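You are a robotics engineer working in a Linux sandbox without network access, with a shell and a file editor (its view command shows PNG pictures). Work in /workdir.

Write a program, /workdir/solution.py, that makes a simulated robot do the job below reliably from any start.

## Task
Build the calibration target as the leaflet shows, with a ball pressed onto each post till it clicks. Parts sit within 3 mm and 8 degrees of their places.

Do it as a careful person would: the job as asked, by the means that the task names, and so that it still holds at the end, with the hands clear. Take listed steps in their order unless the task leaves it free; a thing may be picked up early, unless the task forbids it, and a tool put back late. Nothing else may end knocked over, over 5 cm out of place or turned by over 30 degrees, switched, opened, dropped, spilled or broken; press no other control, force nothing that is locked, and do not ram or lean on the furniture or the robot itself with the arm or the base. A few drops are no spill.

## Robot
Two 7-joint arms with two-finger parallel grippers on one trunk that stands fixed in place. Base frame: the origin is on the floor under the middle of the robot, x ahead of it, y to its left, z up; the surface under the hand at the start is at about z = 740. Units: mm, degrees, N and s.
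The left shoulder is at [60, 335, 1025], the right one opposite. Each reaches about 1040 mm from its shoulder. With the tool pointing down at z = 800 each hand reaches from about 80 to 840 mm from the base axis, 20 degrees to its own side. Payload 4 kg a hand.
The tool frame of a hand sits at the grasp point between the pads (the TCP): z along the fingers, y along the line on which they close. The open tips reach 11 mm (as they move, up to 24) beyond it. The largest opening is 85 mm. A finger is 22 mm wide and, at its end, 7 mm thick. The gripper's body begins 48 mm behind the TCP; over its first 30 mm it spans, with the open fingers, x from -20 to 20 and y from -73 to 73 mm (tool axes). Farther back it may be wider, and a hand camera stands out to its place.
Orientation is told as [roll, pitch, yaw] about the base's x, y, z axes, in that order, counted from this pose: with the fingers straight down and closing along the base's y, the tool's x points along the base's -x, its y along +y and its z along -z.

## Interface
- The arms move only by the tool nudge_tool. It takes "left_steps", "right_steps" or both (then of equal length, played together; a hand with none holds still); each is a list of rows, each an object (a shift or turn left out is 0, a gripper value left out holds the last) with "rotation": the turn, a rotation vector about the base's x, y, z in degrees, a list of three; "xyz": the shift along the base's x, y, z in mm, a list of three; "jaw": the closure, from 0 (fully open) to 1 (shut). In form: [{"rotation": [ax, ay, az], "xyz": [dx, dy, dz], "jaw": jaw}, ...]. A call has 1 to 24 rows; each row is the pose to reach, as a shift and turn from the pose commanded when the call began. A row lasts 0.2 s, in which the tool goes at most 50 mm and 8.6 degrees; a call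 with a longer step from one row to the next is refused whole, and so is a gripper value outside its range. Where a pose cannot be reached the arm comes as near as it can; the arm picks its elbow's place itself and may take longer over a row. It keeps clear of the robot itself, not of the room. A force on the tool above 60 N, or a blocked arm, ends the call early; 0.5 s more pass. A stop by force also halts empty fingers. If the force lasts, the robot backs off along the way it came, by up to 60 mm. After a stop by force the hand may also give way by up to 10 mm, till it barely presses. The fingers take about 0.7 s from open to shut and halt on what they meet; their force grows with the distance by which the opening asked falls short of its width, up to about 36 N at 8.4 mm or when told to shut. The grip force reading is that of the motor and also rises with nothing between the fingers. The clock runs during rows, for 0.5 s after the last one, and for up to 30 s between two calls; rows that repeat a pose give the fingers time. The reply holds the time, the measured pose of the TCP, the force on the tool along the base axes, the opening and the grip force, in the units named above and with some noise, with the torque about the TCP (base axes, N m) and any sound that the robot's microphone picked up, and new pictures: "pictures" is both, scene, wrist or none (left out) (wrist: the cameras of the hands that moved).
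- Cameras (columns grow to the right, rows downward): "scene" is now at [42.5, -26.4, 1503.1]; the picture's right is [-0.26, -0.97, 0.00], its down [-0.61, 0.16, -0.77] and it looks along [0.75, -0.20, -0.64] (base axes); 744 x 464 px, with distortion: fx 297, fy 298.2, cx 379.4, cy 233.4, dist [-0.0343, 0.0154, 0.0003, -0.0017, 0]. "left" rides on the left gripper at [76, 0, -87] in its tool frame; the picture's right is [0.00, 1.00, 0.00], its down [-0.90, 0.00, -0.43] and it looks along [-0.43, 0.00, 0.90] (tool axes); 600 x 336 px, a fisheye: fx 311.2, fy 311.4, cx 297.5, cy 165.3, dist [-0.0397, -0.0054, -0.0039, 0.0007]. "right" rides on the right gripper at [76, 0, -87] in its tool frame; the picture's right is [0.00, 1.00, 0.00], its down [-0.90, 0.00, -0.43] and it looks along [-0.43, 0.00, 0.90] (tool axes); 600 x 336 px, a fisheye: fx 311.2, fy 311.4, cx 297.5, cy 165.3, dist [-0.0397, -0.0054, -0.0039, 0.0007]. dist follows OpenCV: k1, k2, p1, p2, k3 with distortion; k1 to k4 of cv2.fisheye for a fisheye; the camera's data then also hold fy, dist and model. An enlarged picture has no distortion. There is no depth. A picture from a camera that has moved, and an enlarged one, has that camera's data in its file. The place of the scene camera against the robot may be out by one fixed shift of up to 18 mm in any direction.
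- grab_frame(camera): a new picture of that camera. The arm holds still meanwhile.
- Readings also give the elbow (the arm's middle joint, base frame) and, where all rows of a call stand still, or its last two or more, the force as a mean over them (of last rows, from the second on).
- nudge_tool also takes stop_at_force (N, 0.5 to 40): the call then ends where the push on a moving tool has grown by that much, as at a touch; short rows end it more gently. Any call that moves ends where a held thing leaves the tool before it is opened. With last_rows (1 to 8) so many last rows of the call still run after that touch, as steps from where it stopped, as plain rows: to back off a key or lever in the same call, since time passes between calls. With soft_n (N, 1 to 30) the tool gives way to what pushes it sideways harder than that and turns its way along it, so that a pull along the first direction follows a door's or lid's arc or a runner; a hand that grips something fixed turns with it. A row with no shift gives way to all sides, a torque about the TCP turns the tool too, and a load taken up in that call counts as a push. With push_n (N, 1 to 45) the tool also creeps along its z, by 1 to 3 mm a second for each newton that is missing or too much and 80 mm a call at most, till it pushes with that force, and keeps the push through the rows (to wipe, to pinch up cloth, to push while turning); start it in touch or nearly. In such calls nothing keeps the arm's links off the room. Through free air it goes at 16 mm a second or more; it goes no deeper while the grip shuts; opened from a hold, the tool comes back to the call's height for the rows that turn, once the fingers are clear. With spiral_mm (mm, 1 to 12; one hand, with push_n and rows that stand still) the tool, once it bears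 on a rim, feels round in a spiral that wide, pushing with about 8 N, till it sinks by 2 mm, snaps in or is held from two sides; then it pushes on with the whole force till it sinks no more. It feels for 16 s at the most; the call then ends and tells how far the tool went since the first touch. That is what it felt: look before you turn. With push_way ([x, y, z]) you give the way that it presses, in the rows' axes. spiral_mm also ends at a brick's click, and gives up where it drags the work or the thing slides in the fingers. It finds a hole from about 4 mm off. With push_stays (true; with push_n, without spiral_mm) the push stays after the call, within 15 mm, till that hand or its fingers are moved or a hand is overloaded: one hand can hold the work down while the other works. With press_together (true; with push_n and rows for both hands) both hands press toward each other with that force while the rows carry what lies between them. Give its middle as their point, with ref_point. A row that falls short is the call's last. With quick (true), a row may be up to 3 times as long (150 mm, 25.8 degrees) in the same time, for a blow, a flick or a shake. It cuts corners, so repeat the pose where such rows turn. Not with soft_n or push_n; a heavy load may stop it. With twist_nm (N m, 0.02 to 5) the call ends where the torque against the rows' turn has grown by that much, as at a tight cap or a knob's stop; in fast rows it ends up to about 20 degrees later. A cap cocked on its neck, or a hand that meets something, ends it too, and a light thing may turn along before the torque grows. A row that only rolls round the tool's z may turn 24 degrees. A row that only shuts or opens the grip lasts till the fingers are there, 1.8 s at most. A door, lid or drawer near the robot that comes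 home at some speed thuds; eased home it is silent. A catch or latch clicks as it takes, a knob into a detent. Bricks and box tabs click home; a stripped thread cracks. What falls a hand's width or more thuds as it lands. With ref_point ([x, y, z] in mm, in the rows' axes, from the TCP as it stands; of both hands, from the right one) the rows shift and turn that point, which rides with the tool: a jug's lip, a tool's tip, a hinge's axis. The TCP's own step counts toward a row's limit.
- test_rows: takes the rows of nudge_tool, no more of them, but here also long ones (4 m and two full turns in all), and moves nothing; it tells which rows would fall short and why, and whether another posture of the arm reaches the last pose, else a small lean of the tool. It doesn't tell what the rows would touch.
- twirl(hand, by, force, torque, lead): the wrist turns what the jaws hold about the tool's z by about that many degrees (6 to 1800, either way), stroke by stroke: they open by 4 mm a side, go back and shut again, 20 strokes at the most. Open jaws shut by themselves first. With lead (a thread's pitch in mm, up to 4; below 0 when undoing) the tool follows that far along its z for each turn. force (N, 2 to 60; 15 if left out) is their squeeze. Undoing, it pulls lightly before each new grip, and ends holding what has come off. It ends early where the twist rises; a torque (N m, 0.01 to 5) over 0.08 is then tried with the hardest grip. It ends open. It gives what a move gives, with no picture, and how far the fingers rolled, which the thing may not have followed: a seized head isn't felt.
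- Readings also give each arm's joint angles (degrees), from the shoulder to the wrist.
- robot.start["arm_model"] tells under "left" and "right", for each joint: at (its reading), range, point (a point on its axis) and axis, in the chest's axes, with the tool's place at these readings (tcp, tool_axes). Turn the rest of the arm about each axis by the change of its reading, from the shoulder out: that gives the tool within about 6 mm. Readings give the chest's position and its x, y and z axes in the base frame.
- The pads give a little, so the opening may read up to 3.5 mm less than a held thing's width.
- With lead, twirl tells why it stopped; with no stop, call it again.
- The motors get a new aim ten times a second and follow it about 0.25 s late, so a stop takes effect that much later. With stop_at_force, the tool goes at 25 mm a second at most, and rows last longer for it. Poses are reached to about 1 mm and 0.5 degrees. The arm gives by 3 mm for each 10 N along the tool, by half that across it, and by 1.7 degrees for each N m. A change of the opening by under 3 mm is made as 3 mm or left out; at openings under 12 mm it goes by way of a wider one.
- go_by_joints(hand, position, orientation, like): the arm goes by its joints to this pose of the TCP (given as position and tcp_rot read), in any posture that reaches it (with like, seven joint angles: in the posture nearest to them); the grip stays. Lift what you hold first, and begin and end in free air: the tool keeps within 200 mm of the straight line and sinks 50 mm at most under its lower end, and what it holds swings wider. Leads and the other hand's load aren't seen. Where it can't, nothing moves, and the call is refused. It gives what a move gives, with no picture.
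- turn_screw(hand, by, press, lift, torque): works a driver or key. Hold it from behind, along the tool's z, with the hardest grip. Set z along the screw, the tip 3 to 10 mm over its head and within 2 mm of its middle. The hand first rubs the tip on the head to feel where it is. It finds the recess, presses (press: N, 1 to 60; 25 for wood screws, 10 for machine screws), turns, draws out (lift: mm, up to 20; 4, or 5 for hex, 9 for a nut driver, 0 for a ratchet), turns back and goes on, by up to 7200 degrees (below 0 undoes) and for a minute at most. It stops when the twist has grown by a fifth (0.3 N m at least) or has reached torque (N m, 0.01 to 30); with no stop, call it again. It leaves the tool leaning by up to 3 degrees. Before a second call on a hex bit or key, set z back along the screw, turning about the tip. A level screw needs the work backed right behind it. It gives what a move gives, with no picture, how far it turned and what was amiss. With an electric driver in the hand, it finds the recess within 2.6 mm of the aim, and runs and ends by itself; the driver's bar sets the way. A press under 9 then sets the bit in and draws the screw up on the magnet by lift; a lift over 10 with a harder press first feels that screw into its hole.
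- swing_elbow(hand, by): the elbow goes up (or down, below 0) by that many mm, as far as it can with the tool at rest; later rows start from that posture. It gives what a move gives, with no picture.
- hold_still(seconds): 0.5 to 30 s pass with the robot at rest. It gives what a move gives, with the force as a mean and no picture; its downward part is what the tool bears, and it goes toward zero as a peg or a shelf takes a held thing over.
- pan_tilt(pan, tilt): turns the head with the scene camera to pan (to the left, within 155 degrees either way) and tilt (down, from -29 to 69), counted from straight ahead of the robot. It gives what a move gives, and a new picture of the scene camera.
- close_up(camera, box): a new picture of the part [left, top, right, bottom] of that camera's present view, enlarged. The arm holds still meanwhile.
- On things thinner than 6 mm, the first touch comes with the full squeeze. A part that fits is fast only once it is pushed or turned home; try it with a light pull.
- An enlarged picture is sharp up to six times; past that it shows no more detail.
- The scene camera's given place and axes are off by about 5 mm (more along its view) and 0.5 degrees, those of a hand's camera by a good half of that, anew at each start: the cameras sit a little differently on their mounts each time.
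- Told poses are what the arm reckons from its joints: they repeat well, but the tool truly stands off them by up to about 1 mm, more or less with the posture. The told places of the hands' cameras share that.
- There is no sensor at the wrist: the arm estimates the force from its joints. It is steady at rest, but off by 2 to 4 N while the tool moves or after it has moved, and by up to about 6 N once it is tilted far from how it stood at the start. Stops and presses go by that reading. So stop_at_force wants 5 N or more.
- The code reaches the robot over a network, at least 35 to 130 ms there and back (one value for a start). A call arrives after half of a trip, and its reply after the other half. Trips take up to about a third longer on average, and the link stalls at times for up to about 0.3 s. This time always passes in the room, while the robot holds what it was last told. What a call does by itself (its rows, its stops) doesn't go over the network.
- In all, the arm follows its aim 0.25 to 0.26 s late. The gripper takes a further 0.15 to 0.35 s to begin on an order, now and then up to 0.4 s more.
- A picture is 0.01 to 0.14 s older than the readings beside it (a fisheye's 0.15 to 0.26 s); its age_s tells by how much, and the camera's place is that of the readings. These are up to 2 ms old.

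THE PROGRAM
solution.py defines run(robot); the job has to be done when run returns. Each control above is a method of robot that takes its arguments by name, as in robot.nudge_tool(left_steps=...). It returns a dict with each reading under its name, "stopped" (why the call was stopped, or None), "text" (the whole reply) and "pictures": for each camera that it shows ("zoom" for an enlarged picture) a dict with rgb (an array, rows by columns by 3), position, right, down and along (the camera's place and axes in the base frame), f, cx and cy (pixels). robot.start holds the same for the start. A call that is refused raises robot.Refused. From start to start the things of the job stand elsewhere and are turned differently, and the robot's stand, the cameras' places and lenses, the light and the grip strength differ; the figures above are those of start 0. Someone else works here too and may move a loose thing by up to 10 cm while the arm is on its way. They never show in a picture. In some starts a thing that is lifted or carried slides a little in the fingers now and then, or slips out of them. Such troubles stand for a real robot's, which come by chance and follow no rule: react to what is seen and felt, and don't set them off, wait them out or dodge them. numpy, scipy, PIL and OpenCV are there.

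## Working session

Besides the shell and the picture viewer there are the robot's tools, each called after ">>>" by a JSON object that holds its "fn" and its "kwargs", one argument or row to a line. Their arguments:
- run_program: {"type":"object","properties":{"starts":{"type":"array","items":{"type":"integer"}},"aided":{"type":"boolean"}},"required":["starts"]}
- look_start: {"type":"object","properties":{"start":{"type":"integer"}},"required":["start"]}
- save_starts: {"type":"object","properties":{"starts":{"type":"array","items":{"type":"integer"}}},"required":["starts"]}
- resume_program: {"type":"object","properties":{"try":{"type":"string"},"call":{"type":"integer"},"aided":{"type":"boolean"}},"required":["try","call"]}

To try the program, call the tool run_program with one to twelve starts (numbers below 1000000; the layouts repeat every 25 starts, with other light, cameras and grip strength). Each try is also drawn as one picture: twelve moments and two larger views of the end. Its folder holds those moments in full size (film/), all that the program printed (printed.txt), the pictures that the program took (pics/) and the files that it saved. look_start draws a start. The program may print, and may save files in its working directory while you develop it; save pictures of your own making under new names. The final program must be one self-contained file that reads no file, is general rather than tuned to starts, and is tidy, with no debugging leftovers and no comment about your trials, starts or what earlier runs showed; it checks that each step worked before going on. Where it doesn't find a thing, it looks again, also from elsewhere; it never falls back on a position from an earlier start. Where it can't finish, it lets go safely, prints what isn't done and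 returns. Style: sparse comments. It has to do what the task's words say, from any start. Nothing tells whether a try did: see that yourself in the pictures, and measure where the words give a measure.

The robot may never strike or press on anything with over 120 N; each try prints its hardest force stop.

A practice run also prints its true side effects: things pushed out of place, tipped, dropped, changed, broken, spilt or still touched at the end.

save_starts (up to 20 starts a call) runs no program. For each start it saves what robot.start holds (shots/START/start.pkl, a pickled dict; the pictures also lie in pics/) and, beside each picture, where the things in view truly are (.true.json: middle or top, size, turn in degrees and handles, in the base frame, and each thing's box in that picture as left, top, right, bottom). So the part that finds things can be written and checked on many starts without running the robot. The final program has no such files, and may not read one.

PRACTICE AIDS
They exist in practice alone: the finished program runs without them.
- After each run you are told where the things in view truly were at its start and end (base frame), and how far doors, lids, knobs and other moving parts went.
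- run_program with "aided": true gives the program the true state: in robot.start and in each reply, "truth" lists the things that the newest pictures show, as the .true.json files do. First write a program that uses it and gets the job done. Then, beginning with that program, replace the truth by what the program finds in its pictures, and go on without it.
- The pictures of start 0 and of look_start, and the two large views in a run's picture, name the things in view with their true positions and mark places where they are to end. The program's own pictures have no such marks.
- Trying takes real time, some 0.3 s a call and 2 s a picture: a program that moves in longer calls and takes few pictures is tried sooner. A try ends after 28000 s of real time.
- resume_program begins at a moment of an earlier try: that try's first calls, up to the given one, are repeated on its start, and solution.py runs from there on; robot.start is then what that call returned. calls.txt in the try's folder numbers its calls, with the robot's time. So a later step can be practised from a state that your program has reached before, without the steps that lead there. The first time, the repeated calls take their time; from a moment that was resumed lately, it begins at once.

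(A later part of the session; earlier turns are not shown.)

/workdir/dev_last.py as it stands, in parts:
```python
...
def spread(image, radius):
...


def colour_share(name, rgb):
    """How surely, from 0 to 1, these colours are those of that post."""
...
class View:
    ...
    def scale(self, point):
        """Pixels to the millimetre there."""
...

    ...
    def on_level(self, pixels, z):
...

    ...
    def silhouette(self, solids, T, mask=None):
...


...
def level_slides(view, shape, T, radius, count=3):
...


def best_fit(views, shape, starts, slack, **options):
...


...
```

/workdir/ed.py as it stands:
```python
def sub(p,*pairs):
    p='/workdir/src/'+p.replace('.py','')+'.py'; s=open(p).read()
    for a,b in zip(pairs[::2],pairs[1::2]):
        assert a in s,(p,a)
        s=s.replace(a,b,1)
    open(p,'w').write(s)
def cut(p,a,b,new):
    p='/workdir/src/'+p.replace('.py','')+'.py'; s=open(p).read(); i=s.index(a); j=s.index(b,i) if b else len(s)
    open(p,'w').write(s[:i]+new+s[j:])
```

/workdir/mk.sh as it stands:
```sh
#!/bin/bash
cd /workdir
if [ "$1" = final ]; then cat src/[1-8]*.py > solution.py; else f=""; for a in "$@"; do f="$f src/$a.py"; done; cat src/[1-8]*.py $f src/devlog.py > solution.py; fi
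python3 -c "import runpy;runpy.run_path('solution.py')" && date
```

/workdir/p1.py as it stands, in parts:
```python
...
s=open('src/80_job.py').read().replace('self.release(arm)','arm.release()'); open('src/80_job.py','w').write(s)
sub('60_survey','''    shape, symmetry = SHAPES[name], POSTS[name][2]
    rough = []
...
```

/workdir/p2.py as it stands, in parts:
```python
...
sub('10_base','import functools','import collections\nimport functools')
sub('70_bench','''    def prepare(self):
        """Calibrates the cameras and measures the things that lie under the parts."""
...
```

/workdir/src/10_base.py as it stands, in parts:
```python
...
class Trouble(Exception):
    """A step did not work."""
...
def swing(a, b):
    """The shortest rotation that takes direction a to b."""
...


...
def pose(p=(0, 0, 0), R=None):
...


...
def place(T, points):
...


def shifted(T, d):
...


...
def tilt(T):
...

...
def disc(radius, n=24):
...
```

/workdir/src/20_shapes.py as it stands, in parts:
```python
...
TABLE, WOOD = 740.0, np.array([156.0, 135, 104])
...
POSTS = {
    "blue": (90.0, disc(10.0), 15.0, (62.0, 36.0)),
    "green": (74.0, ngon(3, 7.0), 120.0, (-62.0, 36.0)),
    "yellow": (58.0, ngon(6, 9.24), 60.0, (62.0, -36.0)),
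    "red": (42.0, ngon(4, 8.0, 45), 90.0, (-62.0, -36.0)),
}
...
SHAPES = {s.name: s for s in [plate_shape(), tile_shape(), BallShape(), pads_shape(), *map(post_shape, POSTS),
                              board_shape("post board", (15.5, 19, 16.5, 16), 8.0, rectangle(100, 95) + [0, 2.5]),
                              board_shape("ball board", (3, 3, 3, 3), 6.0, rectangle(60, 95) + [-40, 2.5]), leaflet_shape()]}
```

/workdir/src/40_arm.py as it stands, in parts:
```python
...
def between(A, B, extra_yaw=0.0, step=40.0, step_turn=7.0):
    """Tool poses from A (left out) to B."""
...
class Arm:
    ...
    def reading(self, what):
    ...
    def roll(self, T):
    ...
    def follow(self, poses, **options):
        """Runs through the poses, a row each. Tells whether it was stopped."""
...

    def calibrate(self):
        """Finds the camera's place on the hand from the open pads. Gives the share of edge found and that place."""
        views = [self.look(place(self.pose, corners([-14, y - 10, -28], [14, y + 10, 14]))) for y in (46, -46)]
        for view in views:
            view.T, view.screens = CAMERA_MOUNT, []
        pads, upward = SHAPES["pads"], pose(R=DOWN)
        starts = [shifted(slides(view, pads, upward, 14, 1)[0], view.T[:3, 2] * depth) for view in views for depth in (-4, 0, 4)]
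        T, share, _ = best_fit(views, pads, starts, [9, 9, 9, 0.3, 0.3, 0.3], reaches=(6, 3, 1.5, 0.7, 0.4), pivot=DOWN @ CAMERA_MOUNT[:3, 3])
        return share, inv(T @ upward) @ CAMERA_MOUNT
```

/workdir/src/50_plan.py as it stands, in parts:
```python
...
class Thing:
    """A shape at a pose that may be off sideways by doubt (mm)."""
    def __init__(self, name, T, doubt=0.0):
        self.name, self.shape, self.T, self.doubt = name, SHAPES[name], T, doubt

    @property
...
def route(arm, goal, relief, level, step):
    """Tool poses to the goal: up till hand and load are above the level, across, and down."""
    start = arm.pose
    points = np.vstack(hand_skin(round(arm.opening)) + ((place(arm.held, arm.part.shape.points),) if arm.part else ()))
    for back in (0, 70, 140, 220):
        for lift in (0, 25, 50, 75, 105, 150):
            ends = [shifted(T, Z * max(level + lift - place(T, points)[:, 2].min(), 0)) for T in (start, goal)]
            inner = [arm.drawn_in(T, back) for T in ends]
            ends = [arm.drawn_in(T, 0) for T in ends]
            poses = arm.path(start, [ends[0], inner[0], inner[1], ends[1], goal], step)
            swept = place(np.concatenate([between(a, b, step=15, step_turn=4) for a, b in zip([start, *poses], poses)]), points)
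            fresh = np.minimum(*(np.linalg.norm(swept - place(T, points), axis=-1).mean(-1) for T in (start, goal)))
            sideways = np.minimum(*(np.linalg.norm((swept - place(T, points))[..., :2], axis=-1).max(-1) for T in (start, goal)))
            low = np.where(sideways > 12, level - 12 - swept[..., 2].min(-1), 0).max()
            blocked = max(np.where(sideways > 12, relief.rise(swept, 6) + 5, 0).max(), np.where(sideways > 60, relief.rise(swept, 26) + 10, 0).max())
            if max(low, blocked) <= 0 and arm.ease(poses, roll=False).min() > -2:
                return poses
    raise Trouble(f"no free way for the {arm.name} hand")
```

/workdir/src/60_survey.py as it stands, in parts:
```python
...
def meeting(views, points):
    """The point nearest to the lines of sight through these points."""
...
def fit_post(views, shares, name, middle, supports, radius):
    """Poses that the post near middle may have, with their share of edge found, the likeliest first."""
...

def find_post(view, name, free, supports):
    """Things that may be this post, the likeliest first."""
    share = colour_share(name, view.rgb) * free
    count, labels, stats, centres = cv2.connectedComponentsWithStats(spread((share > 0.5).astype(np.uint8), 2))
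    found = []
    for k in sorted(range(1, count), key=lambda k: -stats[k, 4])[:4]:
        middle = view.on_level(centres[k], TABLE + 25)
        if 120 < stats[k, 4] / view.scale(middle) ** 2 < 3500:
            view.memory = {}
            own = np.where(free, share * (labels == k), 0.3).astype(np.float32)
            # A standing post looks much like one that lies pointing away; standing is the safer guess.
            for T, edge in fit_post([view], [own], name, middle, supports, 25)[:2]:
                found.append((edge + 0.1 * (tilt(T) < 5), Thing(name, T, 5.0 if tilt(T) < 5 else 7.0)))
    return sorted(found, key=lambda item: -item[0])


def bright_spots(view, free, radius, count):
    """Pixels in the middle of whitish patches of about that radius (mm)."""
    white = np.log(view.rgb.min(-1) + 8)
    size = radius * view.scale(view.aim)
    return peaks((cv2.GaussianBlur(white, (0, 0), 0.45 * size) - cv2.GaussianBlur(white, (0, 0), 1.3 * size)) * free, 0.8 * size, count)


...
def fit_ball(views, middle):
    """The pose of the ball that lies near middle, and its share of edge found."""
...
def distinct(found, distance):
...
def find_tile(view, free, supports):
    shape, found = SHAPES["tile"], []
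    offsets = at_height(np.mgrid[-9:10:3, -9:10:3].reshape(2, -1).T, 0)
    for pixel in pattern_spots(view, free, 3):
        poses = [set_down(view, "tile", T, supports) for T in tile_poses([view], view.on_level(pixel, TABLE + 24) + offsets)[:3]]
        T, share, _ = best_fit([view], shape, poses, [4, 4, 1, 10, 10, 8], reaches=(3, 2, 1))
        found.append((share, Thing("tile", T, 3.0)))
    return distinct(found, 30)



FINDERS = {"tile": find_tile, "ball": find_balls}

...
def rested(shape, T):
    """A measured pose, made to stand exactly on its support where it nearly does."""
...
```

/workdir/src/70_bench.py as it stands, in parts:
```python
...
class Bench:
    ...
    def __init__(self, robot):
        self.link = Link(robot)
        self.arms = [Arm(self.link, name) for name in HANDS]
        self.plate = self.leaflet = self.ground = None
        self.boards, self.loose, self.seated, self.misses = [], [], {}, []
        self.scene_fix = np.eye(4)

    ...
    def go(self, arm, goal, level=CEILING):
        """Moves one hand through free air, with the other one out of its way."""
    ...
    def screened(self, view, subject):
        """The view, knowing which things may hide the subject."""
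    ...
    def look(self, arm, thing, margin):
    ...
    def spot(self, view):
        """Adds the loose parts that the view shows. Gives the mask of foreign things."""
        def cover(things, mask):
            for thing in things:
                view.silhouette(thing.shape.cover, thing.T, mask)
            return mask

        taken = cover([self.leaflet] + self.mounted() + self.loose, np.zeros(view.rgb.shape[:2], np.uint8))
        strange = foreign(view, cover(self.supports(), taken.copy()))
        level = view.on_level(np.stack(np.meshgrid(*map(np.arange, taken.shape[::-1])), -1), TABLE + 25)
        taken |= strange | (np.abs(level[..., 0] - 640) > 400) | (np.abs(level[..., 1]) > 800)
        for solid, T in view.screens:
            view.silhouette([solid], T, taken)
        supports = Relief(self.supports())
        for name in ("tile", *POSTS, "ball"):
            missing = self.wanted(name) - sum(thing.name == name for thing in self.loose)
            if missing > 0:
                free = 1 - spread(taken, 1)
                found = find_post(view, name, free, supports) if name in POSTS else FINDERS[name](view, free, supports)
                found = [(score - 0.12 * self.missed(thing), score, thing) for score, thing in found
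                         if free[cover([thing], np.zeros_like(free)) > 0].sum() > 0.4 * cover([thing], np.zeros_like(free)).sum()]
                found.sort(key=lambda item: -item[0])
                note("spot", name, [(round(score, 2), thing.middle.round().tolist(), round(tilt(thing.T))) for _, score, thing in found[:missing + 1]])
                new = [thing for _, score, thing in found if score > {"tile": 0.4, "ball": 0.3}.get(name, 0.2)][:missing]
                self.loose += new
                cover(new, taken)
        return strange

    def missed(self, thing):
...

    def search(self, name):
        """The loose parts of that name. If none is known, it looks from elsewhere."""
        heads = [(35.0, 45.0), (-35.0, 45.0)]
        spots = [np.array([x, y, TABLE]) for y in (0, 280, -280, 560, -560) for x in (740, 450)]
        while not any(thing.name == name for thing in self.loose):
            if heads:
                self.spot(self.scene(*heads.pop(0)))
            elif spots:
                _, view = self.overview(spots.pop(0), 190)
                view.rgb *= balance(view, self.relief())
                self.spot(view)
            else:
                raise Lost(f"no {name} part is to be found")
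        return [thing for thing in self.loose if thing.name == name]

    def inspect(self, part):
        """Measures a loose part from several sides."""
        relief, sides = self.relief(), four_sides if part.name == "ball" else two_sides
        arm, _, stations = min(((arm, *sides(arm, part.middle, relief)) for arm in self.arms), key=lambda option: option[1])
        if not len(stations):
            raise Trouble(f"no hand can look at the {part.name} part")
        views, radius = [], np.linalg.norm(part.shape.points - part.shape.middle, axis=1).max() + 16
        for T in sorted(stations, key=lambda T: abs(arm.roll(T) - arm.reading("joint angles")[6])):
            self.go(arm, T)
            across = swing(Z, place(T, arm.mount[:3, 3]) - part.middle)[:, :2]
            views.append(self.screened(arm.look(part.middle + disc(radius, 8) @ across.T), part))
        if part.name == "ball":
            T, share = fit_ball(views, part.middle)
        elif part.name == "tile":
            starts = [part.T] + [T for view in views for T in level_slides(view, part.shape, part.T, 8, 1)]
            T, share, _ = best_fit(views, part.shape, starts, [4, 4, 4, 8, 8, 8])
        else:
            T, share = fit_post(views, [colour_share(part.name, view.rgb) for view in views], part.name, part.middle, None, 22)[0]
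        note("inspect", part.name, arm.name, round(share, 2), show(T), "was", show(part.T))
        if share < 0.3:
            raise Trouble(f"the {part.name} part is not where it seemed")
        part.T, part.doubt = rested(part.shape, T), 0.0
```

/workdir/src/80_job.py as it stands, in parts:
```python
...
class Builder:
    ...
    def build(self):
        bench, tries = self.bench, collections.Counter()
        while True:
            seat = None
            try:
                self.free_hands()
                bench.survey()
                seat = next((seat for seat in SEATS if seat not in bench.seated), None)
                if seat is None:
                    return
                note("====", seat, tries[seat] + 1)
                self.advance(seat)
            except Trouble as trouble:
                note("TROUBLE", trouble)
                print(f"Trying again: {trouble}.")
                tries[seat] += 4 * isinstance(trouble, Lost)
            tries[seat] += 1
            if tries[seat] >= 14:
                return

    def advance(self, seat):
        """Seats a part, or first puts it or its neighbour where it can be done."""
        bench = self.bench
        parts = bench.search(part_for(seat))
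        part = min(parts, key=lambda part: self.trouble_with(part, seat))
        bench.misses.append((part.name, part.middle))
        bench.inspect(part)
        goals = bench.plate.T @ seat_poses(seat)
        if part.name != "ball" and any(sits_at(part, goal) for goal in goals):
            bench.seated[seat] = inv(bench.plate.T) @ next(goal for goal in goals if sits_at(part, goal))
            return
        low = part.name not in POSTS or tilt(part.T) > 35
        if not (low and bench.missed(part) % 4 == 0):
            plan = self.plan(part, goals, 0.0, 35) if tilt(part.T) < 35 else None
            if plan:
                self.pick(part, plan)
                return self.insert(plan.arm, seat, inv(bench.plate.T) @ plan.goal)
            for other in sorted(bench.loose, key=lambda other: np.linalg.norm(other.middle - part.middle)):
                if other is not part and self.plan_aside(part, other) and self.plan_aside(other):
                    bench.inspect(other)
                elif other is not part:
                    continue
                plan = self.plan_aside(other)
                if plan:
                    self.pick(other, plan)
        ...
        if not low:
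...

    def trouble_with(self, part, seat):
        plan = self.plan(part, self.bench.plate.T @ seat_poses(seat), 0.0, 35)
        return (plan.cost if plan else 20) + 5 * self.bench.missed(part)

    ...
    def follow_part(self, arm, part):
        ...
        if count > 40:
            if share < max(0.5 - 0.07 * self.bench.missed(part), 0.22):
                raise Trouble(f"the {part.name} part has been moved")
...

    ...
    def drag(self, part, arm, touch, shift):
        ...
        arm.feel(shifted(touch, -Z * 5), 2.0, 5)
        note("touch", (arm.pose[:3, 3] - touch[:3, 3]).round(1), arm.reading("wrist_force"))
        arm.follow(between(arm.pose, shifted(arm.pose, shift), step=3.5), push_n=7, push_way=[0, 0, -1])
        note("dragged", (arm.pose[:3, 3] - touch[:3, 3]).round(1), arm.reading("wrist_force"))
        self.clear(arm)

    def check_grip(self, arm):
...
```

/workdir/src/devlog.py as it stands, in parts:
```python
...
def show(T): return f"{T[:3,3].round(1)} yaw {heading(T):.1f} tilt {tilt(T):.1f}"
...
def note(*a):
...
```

```bash
cd /workdir && cat > /tmp/e.py <<'E'
exec(open('ed.py').read())
cut('60_survey','def find_post(','def bright_spots(','''def colour_patches(view, name, free, level):
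    """Patches that suit a post in colour and size: how well each pixel does, and their middle at that level."""
    share = colour_share(name, view.rgb) * free
    count, labels, stats, centres = cv2.connectedComponentsWithStats(spread((share > 0.5).astype(np.uint8), 2))
    for k in sorted(range(1, count), key=lambda k: -stats[k, 4])[:4]:
        middle = view.on_level(centres[k], level)
        if 120 < stats[k, 4] / view.scale(middle) ** 2 < 3500:
            yield np.where(free, share * (labels == k), 0.3).astype(np.float32), middle


def find_post(view, name, free, supports):
    """Things that may be this post, with their scores."""
    found = []
    for own, middle in colour_patches(view, name, free, TABLE + 25):
        view.memory = {}
        # A standing post looks much like one that lies pointing away; standing is the safer guess.
        for T, edge in fit_post([view], [own], name, middle, supports, 25)[:2]:
            found.append((edge + 0.1 * (tilt(T) < 5), Thing(name, T, 5.0 if tilt(T) < 5 else 7.0)))
    return found


''')
sub('60_survey','''    return distinct(found, 30)



''','''    return distinct(found, 30)


''')
sub('50_plan','''        self.name, self.shape, self.T, self.doubt = name, SHAPES[name], T, doubt
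''','''        self.name, self.shape, self.T, self.doubt, self.seen_from = name, SHAPES[name], T, doubt, np.zeros(3)
''')
sub('70_bench','self.boards, self.loose, self.seated, self.misses = [], [], {}, []','self.boards, self.loose, self.seated, self.attempts, self.phantoms = [], [], {}, [], []')
cut('70_bench','                found = [(score - 0.12','    def search(','''                found = [(score - 0.25 * self.refuted(thing, view), thing) for score, thing in found
                         if free[cover([thing], np.zeros_like(free)) > 0].sum() > 0.4 * cover([thing], np.zeros_like(free)).sum()]
                found.sort(key=lambda item: -item[0])
                note("spot", name, [(round(score, 2), thing.middle.round().tolist(), round(tilt(thing.T))) for score, thing in found[:missing + 1]])
                new = [thing for score, thing in found if score > {"tile": 0.4, "ball": 0.3}.get(name, 0.1)][:missing]
                for thing in new:
                    thing.seen_from = view.eye
                self.loose += new
                cover(new, taken)
        return strange

    def refuted(self, thing, view):
        """How often a closer look has found nothing where this view seems to show a thing."""
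        return sum(other.name == thing.name and np.linalg.norm(other.middle - thing.middle) < 20
                   and np.linalg.norm(other.seen_from - view.eye) < 80 for other in self.phantoms)

    def tried(self, part):
        """How often work on such a part has begun at this place."""
        return sum(name == part.name and np.linalg.norm(middle - part.middle) < 20 for name, middle in self.attempts)

''')
cut('70_bench','    def inspect(',None,'''    def sighting(self, arm, part):
        """A point on the hand camera's line of sight to a loose part."""
        if part.name not in POSTS:
            return part.middle
        view = arm.look_round(part.middle, 115)
        free = 1 - view.silhouette(self.leaflet.shape.cover, self.leaflet.T)
        points = [middle for _, middle in colour_patches(view, part.name, free, part.middle[2])]
        return min(points, key=lambda point: np.linalg.norm(point - part.middle), default=part.middle)

    def inspect(self, part):
        """Measures a loose part from several sides."""
        relief, sides = self.relief(), four_sides if part.name == "ball" else two_sides
        arm, _, stations = min(((arm, *sides(arm, part.middle, relief)) for arm in self.arms), key=lambda option: option[1])
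        if not len(stations):
            raise Trouble(f"no hand can look at the {part.name} part")
        views, points, radius = [], [], np.linalg.norm(part.shape.points - part.shape.middle, axis=1).max() + 16
        for T in sorted(stations, key=lambda T: abs(arm.roll(T) - arm.reading("joint angles")[6])):
            self.go(arm, T)
            points.append(self.sighting(arm, part))
            views.append(self.screened(arm.look_round(points[-1], radius), part))
        if part.name == "ball":
            T, share = fit_ball(views, part.middle)
        elif part.name == "tile":
            starts = [part.T] + [T for view in views for T in level_slides(view, part.shape, part.T, 8, 1)]
            T, share, _ = best_fit(views, part.shape, starts, [4, 4, 4, 8, 8, 8])
        else:
            T, share = fit_post(views, [colour_share(part.name, view.rgb) for view in views], part.name, meeting(views, points), None, 22)[0]
        note("inspect", part.name, arm.name, round(share, 2), show(T), "was", show(part.T), "aim", (np.array(points) - place(T, part.shape.middle)).round().tolist())
        if share < 0.3:
            self.phantoms.append(part)
            raise Trouble(f"the {part.name} part is not where it seemed")
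        part.T, part.doubt = rested(part.shape, T), 0.0
''')
sub('40_arm','''    def calibrate(self):''','''    def look_round(self, point, radius):
        across = swing(Z, place(self.pose, self.mount[:3, 3]) - point)[:, :2]
        return self.look(point + disc(radius, 8) @ across.T)

    def calibrate(self):''')
sub('80_job','''        bench.misses.append((part.name, part.middle))
        bench.inspect(part)
''','''        bench.inspect(part)
        bench.attempts.append((part.name, part.middle))
''','bench.missed(part) % 4','bench.tried(part) % 4','5 * self.bench.missed(part)','5 * self.bench.tried(part)','0.07 * self.bench.missed(part)','0.07 * self.bench.tried(part)','>= 14','>= 20','4 * isinstance','6 * isinstance')
sub('50_plan','''            fresh = np.minimum(*(np.linalg.norm(swept - place(T, points), axis=-1).mean(-1) for T in (start, goal)))
''','')
sub('80_job','''        note("touch", (arm.pose[:3, 3] - touch[:3, 3]).round(1), arm.reading("wrist_force"))
        arm.follow(between(arm.pose, shifted(arm.pose, shift), step=3.5), push_n=7, push_way=[0, 0, -1])
''','''        note("touch", (arm.pose[:3, 3] - touch[:3, 3]).round(1), arm.reading("wrist_force"))
        if abs(arm.pose[2, 3] - touch[2, 3]) > 4:
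            raise Trouble(f"the fingertips did not find the top of the {part.name} part")
        arm.follow(between(arm.pose, shifted(arm.pose, shift), step=3.5), push_n=7, push_way=[0, 0, -1])
''')
E
python3 /tmp/e.py; grep -n "missed\|misses" src/[1-8]*.py; ./mk.sh
```

```text
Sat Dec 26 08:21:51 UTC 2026
```

>>> {"fn": "run_program", "kwargs": {
  "starts": [3,9,5,6,8,11]
}}

```text
start 3: the program ran to its end; ended at 799 s after 559 calls; force stops 0; side effects: none; picture: runs/020_start3/film.png
truly, at the start (base frame, mm): socket plate middle [638.0, 26.0, 751.0], turned -87.0 degrees; red post middle [618.0, 301.0, 770.0], turned -86.0 degrees; yellow post middle [767.0, 288.0, 778.0], turned -91.0 degrees; green post middle [788.0, 98.0, 777.0], turned 112.0 degrees; blue post middle [720.0, 208.0, 794.0], turned -86.0 degrees; chequered tile middle [763.0, -68.0, 749.0], turned 124.0 degrees; white gauge ball middle [500.0, 69.0, 753.0], turned 5.0 degrees; white gauge ball middle [532.0, -86.0, 753.0], turned -54.0 degrees; white gauge ball middle [576.0, -438.0, 753.0], turned 17.0 degrees; white gauge ball middle [689.0, -113.0, 753.0], turned 92.0 degrees; post board middle [666.0, 255.0, 748.0], turned -86.0 degrees; ball board middle [668.0, -265.0, 747.0], turned -90.0 degrees
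truly, at the end (base frame, mm): socket plate middle [639.0, 26.0, 751.0], turned -87.0 degrees; red post middle [599.0, 86.0, 771.0], turned -87.0 degrees; yellow post middle [606.0, -38.0, 779.0], turned -147.0 degrees; green post middle [668.0, 91.0, 787.0], turned 153.0 degrees; blue post middle [678.0, -34.0, 795.0], turned -103.0 degrees; chequered tile middle [639.0, 25.0, 765.0], turned -87.0 degrees; white gauge ball middle [671.0, 90.0, 829.0], turned 22.0 degrees; white gauge ball middle [599.0, 86.0, 797.0], turned -38.0 degrees; white gauge ball middle [678.0, -34.0, 845.0], turned 35.0 degrees; white gauge ball middle [606.0, -38.0, 813.0], turned 110.0 degrees; green hose plug middle [406.0, 692.0, 756.0], turned 0.0 degrees; red hose plug middle [447.0, 692.0, 756.0], turned 0.0 degrees
The calibration target is built.

start 9: the program ran to its end; ended at 935 s after 630 calls; force stops 0; side effects: none; picture: runs/020_start9/film.png
truly, at the start (base frame, mm): socket plate middle [654.0, 110.0, 751.0], turned -109.0 degrees; red post middle [623.0, 415.0, 770.0], turned -90.0 degrees; yellow post middle [494.0, 426.0, 769.0], turned 63.0 degrees; green post middle [796.0, 305.0, 750.0], turned 79.0 degrees; blue post middle [718.0, 315.0, 794.0], turned -90.0 degrees; chequered tile middle [686.0, -220.0, 758.0], turned -106.0 degrees; white gauge ball middle [828.0, -185.0, 753.0], turned 16.0 degrees; white gauge ball middle [493.0, -204.0, 753.0], turned 177.0 degrees; white gauge ball middle [517.0, 31.0, 753.0], turned 130.0 degrees; white gauge ball middle [688.0, -96.0, 762.0], turned 37.0 degrees; ball board middle [653.0, -152.0, 747.0], turned -91.0 degrees; post board middle [668.0, 365.0, 748.0], turned -90.0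 degrees
truly, at the end (base frame, mm): socket plate middle [654.0, 110.0, 751.0], turned -109.0 degrees; red post middle [641.0, 181.0, 771.0], turned -109.0 degrees; yellow post middle [600.0, 63.0, 779.0], turned 11.0 degrees; green post middle [708.0, 154.0, 787.0], turned -109.0 degrees; blue post middle [668.0, 40.0, 795.0], turned -111.0 degrees; chequered tile middle [655.0, 110.0, 765.0], turned -109.0 degrees; white gauge ball middle [668.0, 40.0, 845.0], turned 43.0 degrees; white gauge ball middle [600.0, 63.0, 813.0], turned 172.0 degrees; white gauge ball middle [641.0, 181.0, 797.0], turned 156.0 degrees; white gauge ball middle [709.0, 157.0, 829.0], turned 49.0 degrees; green hose plug middle [406.0, 792.0, 756.0], turned 0.0 degrees; red hose plug middle [447.0, 792.0, 756.0], turned 0.0 degrees
Trying again: the tile part has been moved.
The calibration target is built.

start 5: the program ran to its end; ended at 824 s after 529 calls; force stops 0; side effects: none; picture: runs/020_start5/film.png
truly, at the start (base frame, mm): socket plate middle [625.0, 132.0, 751.0], turned -100.0 degrees; red post middle [623.0, 415.0, 770.0], turned -90.0 degrees; yellow post middle [764.0, 316.0, 778.0], turned -42.0 degrees; green post middle [496.0, 397.0, 777.0], turned 95.0 degrees; blue post middle [718.0, 315.0, 794.0], turned -90.0 degrees; chequered tile middle [758.0, -262.0, 758.0], turned -112.0 degrees; white gauge ball middle [691.0, -275.0, 762.0], turned 81.0 degrees; white gauge ball middle [719.0, -101.0, 762.0], turned -27.0 degrees; white gauge ball middle [538.0, -199.0, 753.0], turned 128.0 degrees; white gauge ball middle [724.0, 3.0, 753.0], turned 10.0 degrees; ball board middle [673.0, -181.0, 747.0], turned -92.0 degrees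; post board middle [668.0, 365.0, 748.0], turned -90.0 degrees; calibration leaflet middle [917.0, 68.0, 873.0], turned -94.0 degrees
truly, at the end (base frame, mm): socket plate middle [625.0, 132.0, 751.0], turned -100.0 degrees; red post middle [601.0, 199.0, 771.0], turned -100.0 degrees; yellow post middle [579.0, 77.0, 779.0], turned -100.0 degrees; green post middle [669.0, 189.0, 787.0], turned 140.0 degrees; blue post middle [649.0, 64.0, 795.0], turned -119.0 degrees; chequered tile middle [625.0, 132.0, 765.0], turned -100.0 degrees; white gauge ball middle [579.0, 77.0, 813.0], turned 115.0 degrees; white gauge ball middle [649.0, 64.0, 845.0], turned -22.0 degrees; white gauge ball middle [601.0, 199.0, 797.0], turned 146.0 degrees; white gauge ball middle [672.0, 187.0, 829.0], turned 15.0 degrees; green hose plug middle [406.0, 792.0, 756.0], turned 0.0 degrees; red hose plug middle [447.0, 792.0, 756.0], turned 0.0 degrees
The calibration target is built.

start 6: the program ran to its end; ended at 2401 s after 1393 calls; force stops 0; side effects: none; picture: runs/020_start6/film.png
truly, at the start (base frame, mm): socket plate middle [640.0, 52.0, 751.0], turned -85.0 degrees; red post middle [610.0, 331.0, 770.0], turned -78.0 degrees; yellow post middle [681.0, 446.0, 769.0], turned 81.0 degrees; green post middle [722.0, 379.0, 786.0], turned -44.0 degrees; blue post middle [723.0, 253.0, 794.0], turned -78.0 degrees; chequered tile middle [665.0, -345.0, 754.0], turned -168.0 degrees; white gauge ball middle [583.0, -198.0, 762.0], turned 105.0 degrees; white gauge ball middle [479.0, -297.0, 753.0], turned 81.0 degrees; white gauge ball middle [622.0, -138.0, 762.0], turned -100.0 degrees; white gauge ball middle [775.0, -46.0,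 753.0], turned -103.0 degrees; post board middle [664.0, 292.0, 748.0], turned -78.0 degrees; ball board middle [635.0, -221.0, 747.0], turned -82.0 degrees
truly, at the end (base frame, mm): socket plate middle [640.0, 52.0, 751.0], turned -85.0 degrees; red post middle [599.0, 111.0, 771.0], turned -85.0 degrees; yellow post middle [609.0, -13.0, 779.0], turned 35.0 degrees; green post middle [671.0, 114.0, 787.0], turned -85.0 degrees; blue post middle [681.0, -7.0, 795.0], turned -104.0 degrees; chequered tile middle [640.0, 52.0, 765.0], turned -85.0 degrees; white gauge ball middle [599.0, 111.0, 797.0], turned 106.0 degrees; white gauge ball middle [681.0, -7.0, 845.0], turned 103.0 degrees; white gauge ball middle [609.0, -13.0, 813.0], turned -96.0 degrees; white gauge ball middle [671.0, 117.0, 829.0], turned -83.0 degrees; green hose plug middle [406.0, 742.0, 756.0], turned 0.0 degrees; red hose plug middle [447.0, 742.0, 756.0], turned 0.0 degrees
The calibration target is built.

start 8: the program ran to its end; ended at 951 s after 654 calls; force stops 0; side effects: none; picture: runs/020_start8/film.png
truly, at the start (base frame, mm): socket plate middle [626.0, -95.0, 751.0], turned -102.0 degrees; red post middle [615.0, 199.0, 770.0], turned -86.0 degrees; yellow post middle [694.0, 330.0, 769.0], turned -80.0 degrees; green post middle [756.0, 110.0, 786.0], turned -55.0 degrees; blue post middle [717.0, 106.0, 794.0], turned -86.0 degrees; chequered tile middle [610.0, -518.0, 749.0], turned -106.0 degrees; white gauge ball middle [543.0, -303.0, 762.0], turned -47.0 degrees; white gauge ball middle [775.0, -186.0, 753.0], turned -109.0 degrees; white gauge ball middle [716.0, -467.0, 762.0], turned 171.0 degrees; white gauge ball middle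 [757.0, -53.0, 753.0], turned 123.0 degrees; post board middle [663.0, 152.0, 748.0], turned -86.0 degrees; ball board middle [634.0, -357.0, 747.0], turned -94.0 degrees
truly, at the end (base frame, mm): socket plate middle [626.0, -95.0, 751.0], turned -102.0 degrees; red post middle [604.0, -27.0, 771.0], turned -102.0 degrees; yellow post middle [578.0, -148.0, 779.0], turned -102.0 degrees; green post middle [674.0, -45.0, 787.0], turned -102.0 degrees; blue post middle [648.0, -163.0, 795.0], turned -91.0 degrees; chequered tile middle [626.0, -95.0, 765.0], turned -102.0 degrees; white gauge ball middle [604.0, -27.0, 797.0], turned -27.0 degrees; white gauge ball middle [674.0, -42.0, 829.0], turned -89.0 degrees; white gauge ball middle [578.0, -148.0, 813.0], turned -156.0 degrees; white gauge ball middle [648.0, -163.0, 845.0], turned 128.0 degrees; green hose plug middle [406.0, 592.0, 756.0], turned 0.0 degrees; red hose plug middle [447.0, 592.0, 756.0], turned 0.0 degrees; hose board middle [380.0, 820.0, 744.0], turned -90.0 degrees
Trying again: the green part slipped out of the left hand.
Trying again: the yellow part slipped out of the left hand.
The calibration target is built.

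start 11: the program ran to its end; ended at 738 s after 518 calls; force stops 0; side effects: none; picture: runs/020_start11/film.png
truly, at the start (base frame, mm): socket plate middle [675.0, 68.0, 751.0], turned -84.0 degrees; red post middle [606.0, 369.0, 770.0], turned -90.0 degrees; yellow post middle [517.0, 50.0, 769.0], turned 29.0 degrees; green post middle [775.0, 169.0, 777.0], turned 65.0 degrees; blue post middle [701.0, 269.0, 794.0], turned -90.0 degrees; chequered tile middle [627.0, -335.0, 756.0], turned 162.0 degrees; white gauge ball middle [763.0, -242.0, 762.0], turned -112.0 degrees; white gauge ball middle [719.0, -309.0, 762.0], turned -95.0 degrees; white gauge ball middle [622.0, -154.0, 762.0], turned -104.0 degrees; white gauge ball middle [785.0, -157.0, 762.0], turned 171.0 degrees; post board middle [651.0, 319.0, 748.0], turned -90.0 degrees
truly, at the end (base frame, mm): socket plate middle [675.0, 68.0, 751.0], turned -84.0 degrees; red post middle [633.0, 126.0, 771.0], turned -84.0 degrees; yellow post middle [646.0, 2.0, 779.0], turned 36.0 degrees; green post middle [707.0, 136.0, 787.0], turned 37.0 degrees; blue post middle [718.0, 10.0, 795.0], turned -106.0 degrees; chequered tile middle [676.0, 68.0, 765.0], turned -84.0 degrees; white gauge ball middle [646.0, 2.0, 813.0], turned -90.0 degrees; white gauge ball middle [718.0, 10.0, 845.0], turned -105.0 degrees; white gauge ball middle [633.0, 126.0, 797.0], turned -97.0 degrees; white gauge ball middle [704.0, 134.0, 829.0], turned -168.0 degrees; green hose plug middle [406.0, 742.0, 756.0], turned 0.0 degrees; red hose plug middle [447.0, 742.0, 756.0], turned 0.0 degrees
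The calibration target is built.
```

```bash
cd /workdir; grep  "====\|inspect\|pick\|drag\|TROUBLE\|flat\|set down\|real" runs/020_start6/notes.txt | cut -c1-190
```

```text
41 ==== tile 1
50 inspect tile right 0.93 [ 663.3 -342.4  745.3] yaw -167.7 tilt 14.6 was [ 662.2 -340.6  748.3] yaw -167.8 tilt 15.2 aim [[-1.0, 2.0, 3.0], [-1.0, 2.0, 3.0]]
50 pick tile right 1.7 7/-78 8/5 open 59.0 hold 6.1 goal [640.6  51.6 756. ] yaw -85.0 tilt 0.0
90 ==== blue 1
98 inspect blue left 0.58 [724.5 254.6 747.7] yaw 12.4 tilt 0.0 was [729.1 254.2 749. ] yaw -8.6 tilt 0.1 aim [[-1.0, -0.0, 1.0], [-0.0, -0.0, 1.0]]
98 pick blue left 1.4 7/178 8/156 open 29.0 hold 10.5 goal [681.6  -6.1 750.1] yaw -10.2 tilt 0.0
138 ==== green 1
146 inspect green left 0.64 [719.8 383.5 748.3] yaw -44.5 tilt 0.2 was [719.3 380.8 749. ] yaw -42.5 tilt 0.0 aim [[-1.0, 1.0, 1.0], [-1.0, -3.0, 1.0]]
146 pick green left 1.2 0/-148 0/172 open 29.0 hold 11.0 goal [670.  117.6 749.9] yaw -85.0 tilt 0.0
187 ==== yellow 1
195 inspect yellow left 0.68 [679.5 446.4 739.3] yaw 21.8 tilt 0.1 was [681.  445.3 740. ] yaw 23.7 tilt 0.1 aim [[1.0, 6.0, 1.0], [3.0, -3.0, 1.0]]
195 pick yellow left 1.0 0/-165 0/149 open 29.0 hold 11.0 goal [609.4 -12.2 749.9] yaw -25.0 tilt 0.0
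236 ==== red 1
244 inspect red left 0.53 [609.  332.  748.1] yaw -77.8 tilt 0.2 was [611.3 330.9 749. ] yaw -13.7 tilt 0.0 aim [[3.0, 5.0, 1.0], [1.0, -4.0, 1.0]]
244 pick red left 1.1 0/-130 0/-137 open 29.0 hold 11.0 goal [598.7 111.5 750.3] yaw -85.1 tilt 0.0
285 ==== red ball 1
297 flat [0.99, 0.98, 0.94, 0.96] apart [0.4 0.2 0.3 0.2] 0.0 0.0 [ 583.52 -197.99  762.18]
297 inspect ball right 0.99 [ 583.5 -198.   762.2] yaw 0.0 tilt 0.0 was [ 584.4 -198.   761. ] yaw -0.0 tilt 0.0 aim [[1.0, 0.0, -1.0], [1.0, 0.0, -1.0], [1.0, 0.0, -1.0], [1.0, 0.0, -1.0]]
297 pick ball right 1.2 8/1 7/6 open 43.0 hold 9.3 goal [598.7 110.9 796.3] yaw 4.9 tilt 0.0
346 ==== yellow ball 1
358 flat [0.99, 0.98, 0.96, 0.98] apart [0.7 0.2 0.8 0.2] 0.0 0.0 [ 623.57 -132.17  762.  ]
358 inspect ball right 0.99 [ 623.6 -132.2  762. ] yaw 0.0 tilt 0.0 was [ 625.  -132.4  761. ] yaw -0.0 tilt 0.0 aim [[1.0, -0.0, -1.0], [1.0, -0.0, -1.0], [1.0, -0.0, -1.0], [1.0, -0.0, -1.
358 pick ball right 1.0 0/-22 0/-17 open 43.0 hold 10.0 goal [610.  -12.2 812.4] yaw 4.8 tilt 0.0
406 ==== green ball 1
419 flat [0.92, 0.74, 0.93, 0.98] apart [0.3 0.1 0.1 0.2] 1.12 108.0 [ 478.33 -296.66  754.49]
419 inspect ball right 0.98 [ 478.3 -296.7  754.5] yaw 148.0 tilt 108.0 was [ 480.2 -296.3  752. ] yaw -0.0 tilt 0.0 aim [[2.0, 0.0, -2.0], [2.0, 0.0, -2.0], [2.0, 0.0, -2.0], [2.0, 0.0, -2.
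419 pick ball left 15.8 15/125 15/110 open 43.0 hold 10.0 goal [ 440.  -300.   754.6] yaw 133.0 tilt 108.0
444 set down [ 0.3 -0.  -3.4] [-0.3 -0.1  0.3]
453 ==== green ball 2
466 flat [0.95, 0.8, 0.89, 0.91] apart [0.7 0.4 0.3 0.2] 0.9 104.0 [ 440.1  -301.05  753.88]
466 inspect ball right 0.95 [ 440.1 -301.   753.9] yaw 140.0 tilt 104.0 was [ 441.6 -300.6  752. ] yaw -0.0 tilt 0.0 aim [[1.0, 0.0, -2.0], [1.0, 0.0, -2.0], [1.0, 0.0, -2.0], [1.0, 0.0, -2.
466 pick ball left 15.7 15/95 15/95 open 43.0 hold 10.0 goal [ 440.  -300.   754.5] yaw 140.0 tilt 104.0
491 set down [ 0.5 -0.2 -0.6] [-2.2  1.7  3.2]
501 ==== green ball 3
513 flat [0.98, 0.98, 0.89, 0.98] apart [0.3 0.5 0.3 0.4] 0.0 0.0 [775.03 -45.82 753.2 ]
513 inspect ball right 0.98 [775.  -45.8 753.2] yaw 0.0 tilt 0.0 was [776.6 -45.8 752. ] yaw 0.0 tilt 0.0 aim [[2.0, -0.0, -1.0], [2.0, -0.0, -1.0], [2.0, -0.0, -1.0], [2.0, -0.0, -1.0]]
513 pick ball right 1.9 15/-157 15/-137 open 43.0 hold 8.2 goal [671.2 117.  828.2] yaw 19.9 tilt 0.0
560 ==== blue ball 1
572 flat [0.95, 0.8, 0.9, 0.91] apart [0.6 0.3 0.3 0.2] 0.87 104.0 [ 440.2  -300.31  753.68]
572 inspect ball right 0.95 [ 440.2 -300.3  753.7] yaw 140.0 tilt 104.0 was [ 441.5 -300.1  752. ] yaw -0.0 tilt 0.0 aim [[1.0, 0.0, -2.0], [1.0, 0.0, -2.0], [1.0, 0.0, -2.0], [1.0, 0.0, -2.
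572 pick ball left 15.7 15/132 15/132 open 43.0 hold 9.8 goal [ 440.  -300.   754.5] yaw 140.0 tilt 104.0
597 set down [ 0.1 -0.5 -2.7] [ 1.2 -0.2  1.4]
606 ==== blue ball 2
619 flat [0.94, 0.78, 0.89, 0.91] apart [0.4 0.3 0.1 0.2] 0.88 104.0 [ 440.04 -301.04  753.9 ]
619 inspect ball right 0.94 [ 440.  -301.   753.9] yaw 140.0 tilt 104.0 was [ 441.4 -300.6  752. ] yaw -0.0 tilt 0.0 aim [[1.0, 0.0, -2.0], [1.0, 0.0, -2.0], [1.0, 0.0, -2.0], [1.0, 0.0, -2.
619 pick ball left 15.7 15/95 15/95 open 43.0 hold 10.0 goal [ 440.  -300.   754.5] yaw 140.0 tilt 104.0
644 set down [ 0.5 -0.2 -0.8] [-0.3  0.3  3.1]
653 ==== blue ball 3
665 flat [0.95, 0.79, 0.89, 0.9] apart [0.5 0.1 0.3 0.3] 0.86 104.0 [ 440.6  -300.57  753.82]
665 inspect ball right 0.95 [ 440.6 -300.6  753.8] yaw 140.0 tilt 104.0 was [ 441.8 -300.2  752. ] yaw -0.0 tilt 0.0 aim [[1.0, 0.0, -2.0], [1.0, 0.0, -2.0], [1.0, 0.0, -2.0], [1.0, 0.0, -2.
665 drag ball right 0/105 [16. 19.  0.]
672 dragged [17.2 19.2 -3.7] [ 1.5 -0.2  4.7]
681 ==== blue ball 4
694 flat [0.92, 0.83, 0.94, 0.86] apart [0.1 0.2 0.1 0.1] 1.1 104.0 [ 452.95 -289.1   754.28]
694 inspect ball right 0.94 [ 453.  -289.1  754.3] yaw 128.0 tilt 104.0 was [ 454.5 -289.   752. ] yaw -0.0 tilt 0.0 aim [[2.0, 0.0, -2.0], [2.0, 0.0, -2.0], [2.0, 0.0, -2.0], [2.0, 0.0, -2.
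694 pick ball left 15.7 15/158 15/158 open 43.0 hold 10.0 goal [ 440.  -300.   754.5] yaw 128.0 tilt 104.0
719 set down [ 0.4 -0.2 -2. ] [0.1 0.7 2.5]
728 ==== blue ball 5
740 flat [0.95, 0.83, 0.91, 0.87] apart [0.6 0.3 0.3 0.2] 1.15 104.0 [ 437.72 -302.22  754.21]
740 inspect ball right 0.95 [ 437.7 -302.2  754.2] yaw 132.0 tilt 104.0 was [ 438.9 -302.2  752. ] yaw -0.0 tilt 0.0 aim [[1.0, -0.0, -2.0], [1.0, -0.0, -2.0], [1.0, -0.0, -2.0], [1.0, -0.0,
740 pick ball left 15.6 15/154 15/154 open 43.0 hold 10.0 goal [ 440.  -300.   754.5] yaw 132.0 tilt 104.0
765 set down [-0.1  0.1 -2.2] [-1.  -1.2  1.4]
774 ==== blue ball 6
787 flat [0.95, 0.82, 0.88, 0.87] apart [0.5 0.2 0.3 0.5] 1.08 104.0 [ 440.   -300.52  753.88]
787 inspect ball right 0.95 [ 440.  -300.5  753.9] yaw 136.0 tilt 104.0 was [ 441.3 -300.2  752. ] yaw -0.0 tilt 0.0 aim [[1.0, 0.0, -2.0], [1.0, 0.0, -2.0], [1.0, 0.0, -2.0], [1.0, 0.0, -2.
787 pick ball left 15.6 15/91 15/91 open 43.0 hold 10.0 goal [ 440.  -300.   754.5] yaw 136.0 tilt 104.0
812 set down [ 0.1 -0.2 -0.8] [-0.9 -0.4  3.4]
822 ==== blue ball 7
834 flat [0.96, 0.83, 0.91, 0.87] apart [0.7 0.3 0.3 0.2] 1.11 104.0 [ 439.47 -300.36  753.61]
834 inspect ball right 0.96 [ 439.5 -300.4  753.6] yaw 136.0 tilt 104.0 was [ 440.7 -300.1  752. ] yaw -0.0 tilt 0.0 aim [[1.0, 0.0, -2.0], [1.0, 0.0, -2.0], [1.0, 0.0, -2.0], [1.0, 0.0, -2.
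834 drag ball right 0/-75 [17. 18.  0.]
842 dragged [18.9 18.4 -3.5] [ 1.8 -0.9  4.1]
850 ==== blue ball 8
862 flat [0.94, 0.8, 0.91, 0.9] apart [0.4 0.1 0.2 0.3] 0.73 104.0 [ 441.6  -300.16  754.3 ]
862 inspect ball right 0.94 [ 441.6 -300.2  754.3] yaw 140.0 tilt 104.0 was [ 443.2 -299.9  752. ] yaw -0.0 tilt 0.0 aim [[2.0, 0.0, -2.0], [2.0, 0.0, -2.0], [2.0, 0.0, -2.0], [2.0, 0.0, -2.
862 pick ball left 15.7 15/95 15/95 open 43.0 hold 10.0 goal [ 440.  -300.   754.5] yaw 140.0 tilt 104.0
887 set down [-0.  -0.3 -0.2] [-0.6 -2.8  0.3]
896 ==== blue ball 9
909 flat [0.95, 0.82, 0.91, 0.87] apart [0.2 0.3 0.2 0.1] 1.01 104.0 [ 442.93 -297.23  754.31]
909 inspect ball right 0.95 [ 442.9 -297.2  754.3] yaw 136.0 tilt 104.0 was [ 444.4 -296.9  752. ] yaw -0.0 tilt 0.0 aim [[1.0, 0.0, -2.0], [1.0, 0.0, -2.0], [1.0, 0.0, -2.0], [1.0, 0.0, -2.
909 pick ball left 15.6 15/-29 15/-29 open 43.0 hold 10.0 goal [ 440.  -300.   754.5] yaw 136.0 tilt 104.0
934 set down [ 0.5 -0.4 -2.4] [-1.3 -1.2  3. ]
943 ==== blue ball 10
955 flat [0.95, 0.83, 0.9, 0.87] apart [0.8 0.3 0.4 0.3] 1.0 104.0 [ 439.56 -299.9   753.64]
955 inspect ball right 0.95 [ 439.6 -299.9  753.6] yaw 136.0 tilt 104.0 was [ 440.4 -299.8  752. ] yaw -0.0 tilt 0.0 aim [[1.0, 0.0, -2.0], [1.0, 0.0, -2.0], [1.0, 0.0, -2.0], [1.0, 0.0, -2.
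955 pick ball left 15.6 15/91 15/91 open 43.0 hold 9.8 goal [ 440.  -300.   754.5] yaw 136.0 tilt 104.0
980 set down [-0.1  0.2 -0.8] [-0.6 -1.7  2.6]
989 ==== blue ball 11
1002 flat [0.94, 0.81, 0.88, 0.88] apart [0.5 0.2 0.3 0.1] 0.98 104.0 [ 439.76 -300.05  753.79]
1002 inspect ball right 0.94 [ 439.8 -300.1  753.8] yaw 136.0 tilt 104.0 was [ 440.9 -300.   752. ] yaw -0.0 tilt 0.0 aim [[1.0, 0.0, -2.0], [1.0, 0.0, -2.0], [1.0, 0.0, -2.0], [1.0, 0.0, -2
1002 drag ball right 0/-75 [17. 18.  0.]
1010 dragged [18.6 18.3 -3.9] [ 2.1 -2.   4. ]
1018 ==== blue ball 12
1030 flat [0.93, 0.87, 0.86, 0.96] apart [0.2 0.1 0.  0.1] 0.88 104.0 [ 481.89 -286.75  754.34]
1030 inspect ball right 0.96 [ 481.9 -286.8  754.3] yaw 80.0 tilt 104.0 was [ 483.4 -286.5  752. ] yaw -0.0 tilt 0.0 aim [[2.0, 0.0, -2.0], [2.0, 0.0, -2.0], [2.0, 0.0, -2.0], [2.0, 0.0, -2.
1030 pick ball right 15.3 8/-145 8/-145 open 43.0 hold 10.0 goal [ 440.  -300.   754.5] yaw 80.0 tilt 104.0
1053 set down [ 0.5  0.  -1.9] [-1.4 -0.5  7.2]
1063 ==== blue ball 13
1075 flat [0.93, 0.85, 0.84, 0.97] apart [0.1 0.2 0.  0.1] 1.03 100.0 [ 448.24 -301.47  754.19]
1075 inspect ball right 0.97 [ 448.2 -301.5  754.2] yaw 72.0 tilt 100.0 was [ 449.7 -301.1  752. ] yaw -0.0 tilt 0.0 aim [[1.0, 0.0, -2.0], [1.0, 0.0, -2.0], [1.0, 0.0, -2.0], [1.0, 0.0, -2.
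1075 pick ball right 15.0 0/87 0/102 open 43.0 hold 10.0 goal [ 440.  -300.   754.6] yaw 87.0 tilt 100.0
1097 set down [-0.1 -0.6 -0.7] [-0.7  0.8  2.2]
1107 ==== blue ball 14
1120 flat [0.92, 0.88, 0.9, 0.95] apart [0.6 0.3 0.3 0.1] 0.84 100.0 [ 434.58 -300.44  754.37]
1120 inspect ball right 0.95 [ 434.6 -300.4  754.4] yaw 92.0 tilt 100.0 was [ 435.8 -300.4  752. ] yaw -0.0 tilt 0.0 aim [[1.0, 0.0, -2.0], [1.0, 0.0, -2.0], [1.0, 0.0, -2.0], [1.0, 0.0, -2.
1120 pick ball right 15.2 8/-133 8/-133 open 43.0 hold 10.0 goal [ 440.  -300.   754.6] yaw 92.0 tilt 100.0
1143 set down [ 0.7  0.3 -2.3] [ 1.  -0.7  5.9]
1153 ==== blue ball 15
1165 flat [0.97, 0.89, 0.89, 0.95] apart [0.9 0.5 0.2 0.3] 0.84 100.0 [ 441.37 -299.23  753.68]
1165 inspect ball right 0.97 [ 441.4 -299.2  753.7] yaw 92.0 tilt 100.0 was [ 442.3 -298.8  752. ] yaw -0.0 tilt 0.0 aim [[1.0, 0.0, -2.0], [1.0, 0.0, -2.0], [1.0, 0.0, -2.0], [1.0, 0.0, -2.
1165 pick ball right 15.2 8/-133 8/-133 open 43.0 hold 10.0 goal [ 440.  -300.   754.6] yaw 92.0 tilt 100.0
1188 set down [-0.4  0.3 -1. ] [-0.4 -0.2  3.7]
1197 ==== blue ball 16
1209 flat [0.96, 0.89, 0.9, 0.95] apart [0.5 0.4 0.  0.3] 0.84 100.0 [ 439.85 -299.92  753.66]
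1209 inspect ball right 0.96 [ 439.8 -299.9  753.7] yaw 92.0 tilt 100.0 was [ 440.8 -299.6  752. ] yaw -0.0 tilt 0.0 aim [[1.0, 0.0, -2.0], [1.0, 0.0, -2.0], [1.0, 0.0, -2.0], [1.0, 0.0, -2.
1209 drag ball right 0/165 [  7. -24.   0.]
1216 dragged [  7.4 -24.4  -2.8] [-1.6 -0.6  5.4]
1224 ==== blue ball 17
1236 flat [0.94, 0.88, 0.93, 0.97] apart [0.6 0.2 0.3 0.2] 1.68 172.0 [ 442.06 -317.46  754.49]
1236 inspect ball right 0.97 [ 442.1 -317.5  754.5] yaw 180.0 tilt 172.0 was [ 443.6 -317.4  752. ] yaw -0.0 tilt 0.0 aim [[2.0, 0.0, -2.0], [2.0, 0.0, -2.0], [2.0, 0.0, -2.0], [2.0, 0.0, -2
1236 pick ball right 15.0 45/180 27/-75 open 43.0 hold 8.7 goal [ 440.  -330.   754.6] yaw -75.0 tilt 100.0
1260 set down [ 0.1 -0.1 -0.7] [ 0.4 -0.8  0.1]
1269 ==== blue ball 18
1281 flat [0.95, 0.82, 0.92, 0.97] apart [0.5 0.3 0.2 0.4] 0.9 100.0 [ 436.01 -331.38  754.27]
1281 inspect ball right 0.97 [ 436.  -331.4  754.3] yaw -80.0 tilt 100.0 was [ 437.1 -331.   752. ] yaw -0.0 tilt 0.0 aim [[1.0, 0.0, -2.0], [1.0, 0.0, -2.0], [1.0, 0.0, -2.0], [1.0, 0.0, -2
1281 pick ball left 13.3 68/100 13/-95 open 43.0 hold 6.2 goal [ 410.  -210.   753.9] yaw -95.0 tilt 20.0
1312 set down [ 0.3 -0.6 -0.8] [-1.4 -0.4  4.2]
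1330 ==== blue ball 19
1342 flat [0.98, 0.92, 0.87, 0.93] apart [0.8 0.6 0.2 0.4] 0.0 0.0 [ 410.85 -203.81  752.88]
1342 inspect ball right 0.98 [ 410.9 -203.8  752.9] yaw 0.0 tilt 0.0 was [ 411.6 -203.1  752. ] yaw -0.0 tilt 0.0 aim [[1.0, 1.0, -1.0], [1.0, 1.0, -1.0], [1.0, 1.0, -1.0], [1.0, 1.0, -1.0]]
1342 pick ball left 1.1 8/113 7/148 open 43.0 hold 9.3 goal [680.9  -6.5 844.8] yaw 35.0 tilt 0.0
1393 real 2425 cpu 359
```

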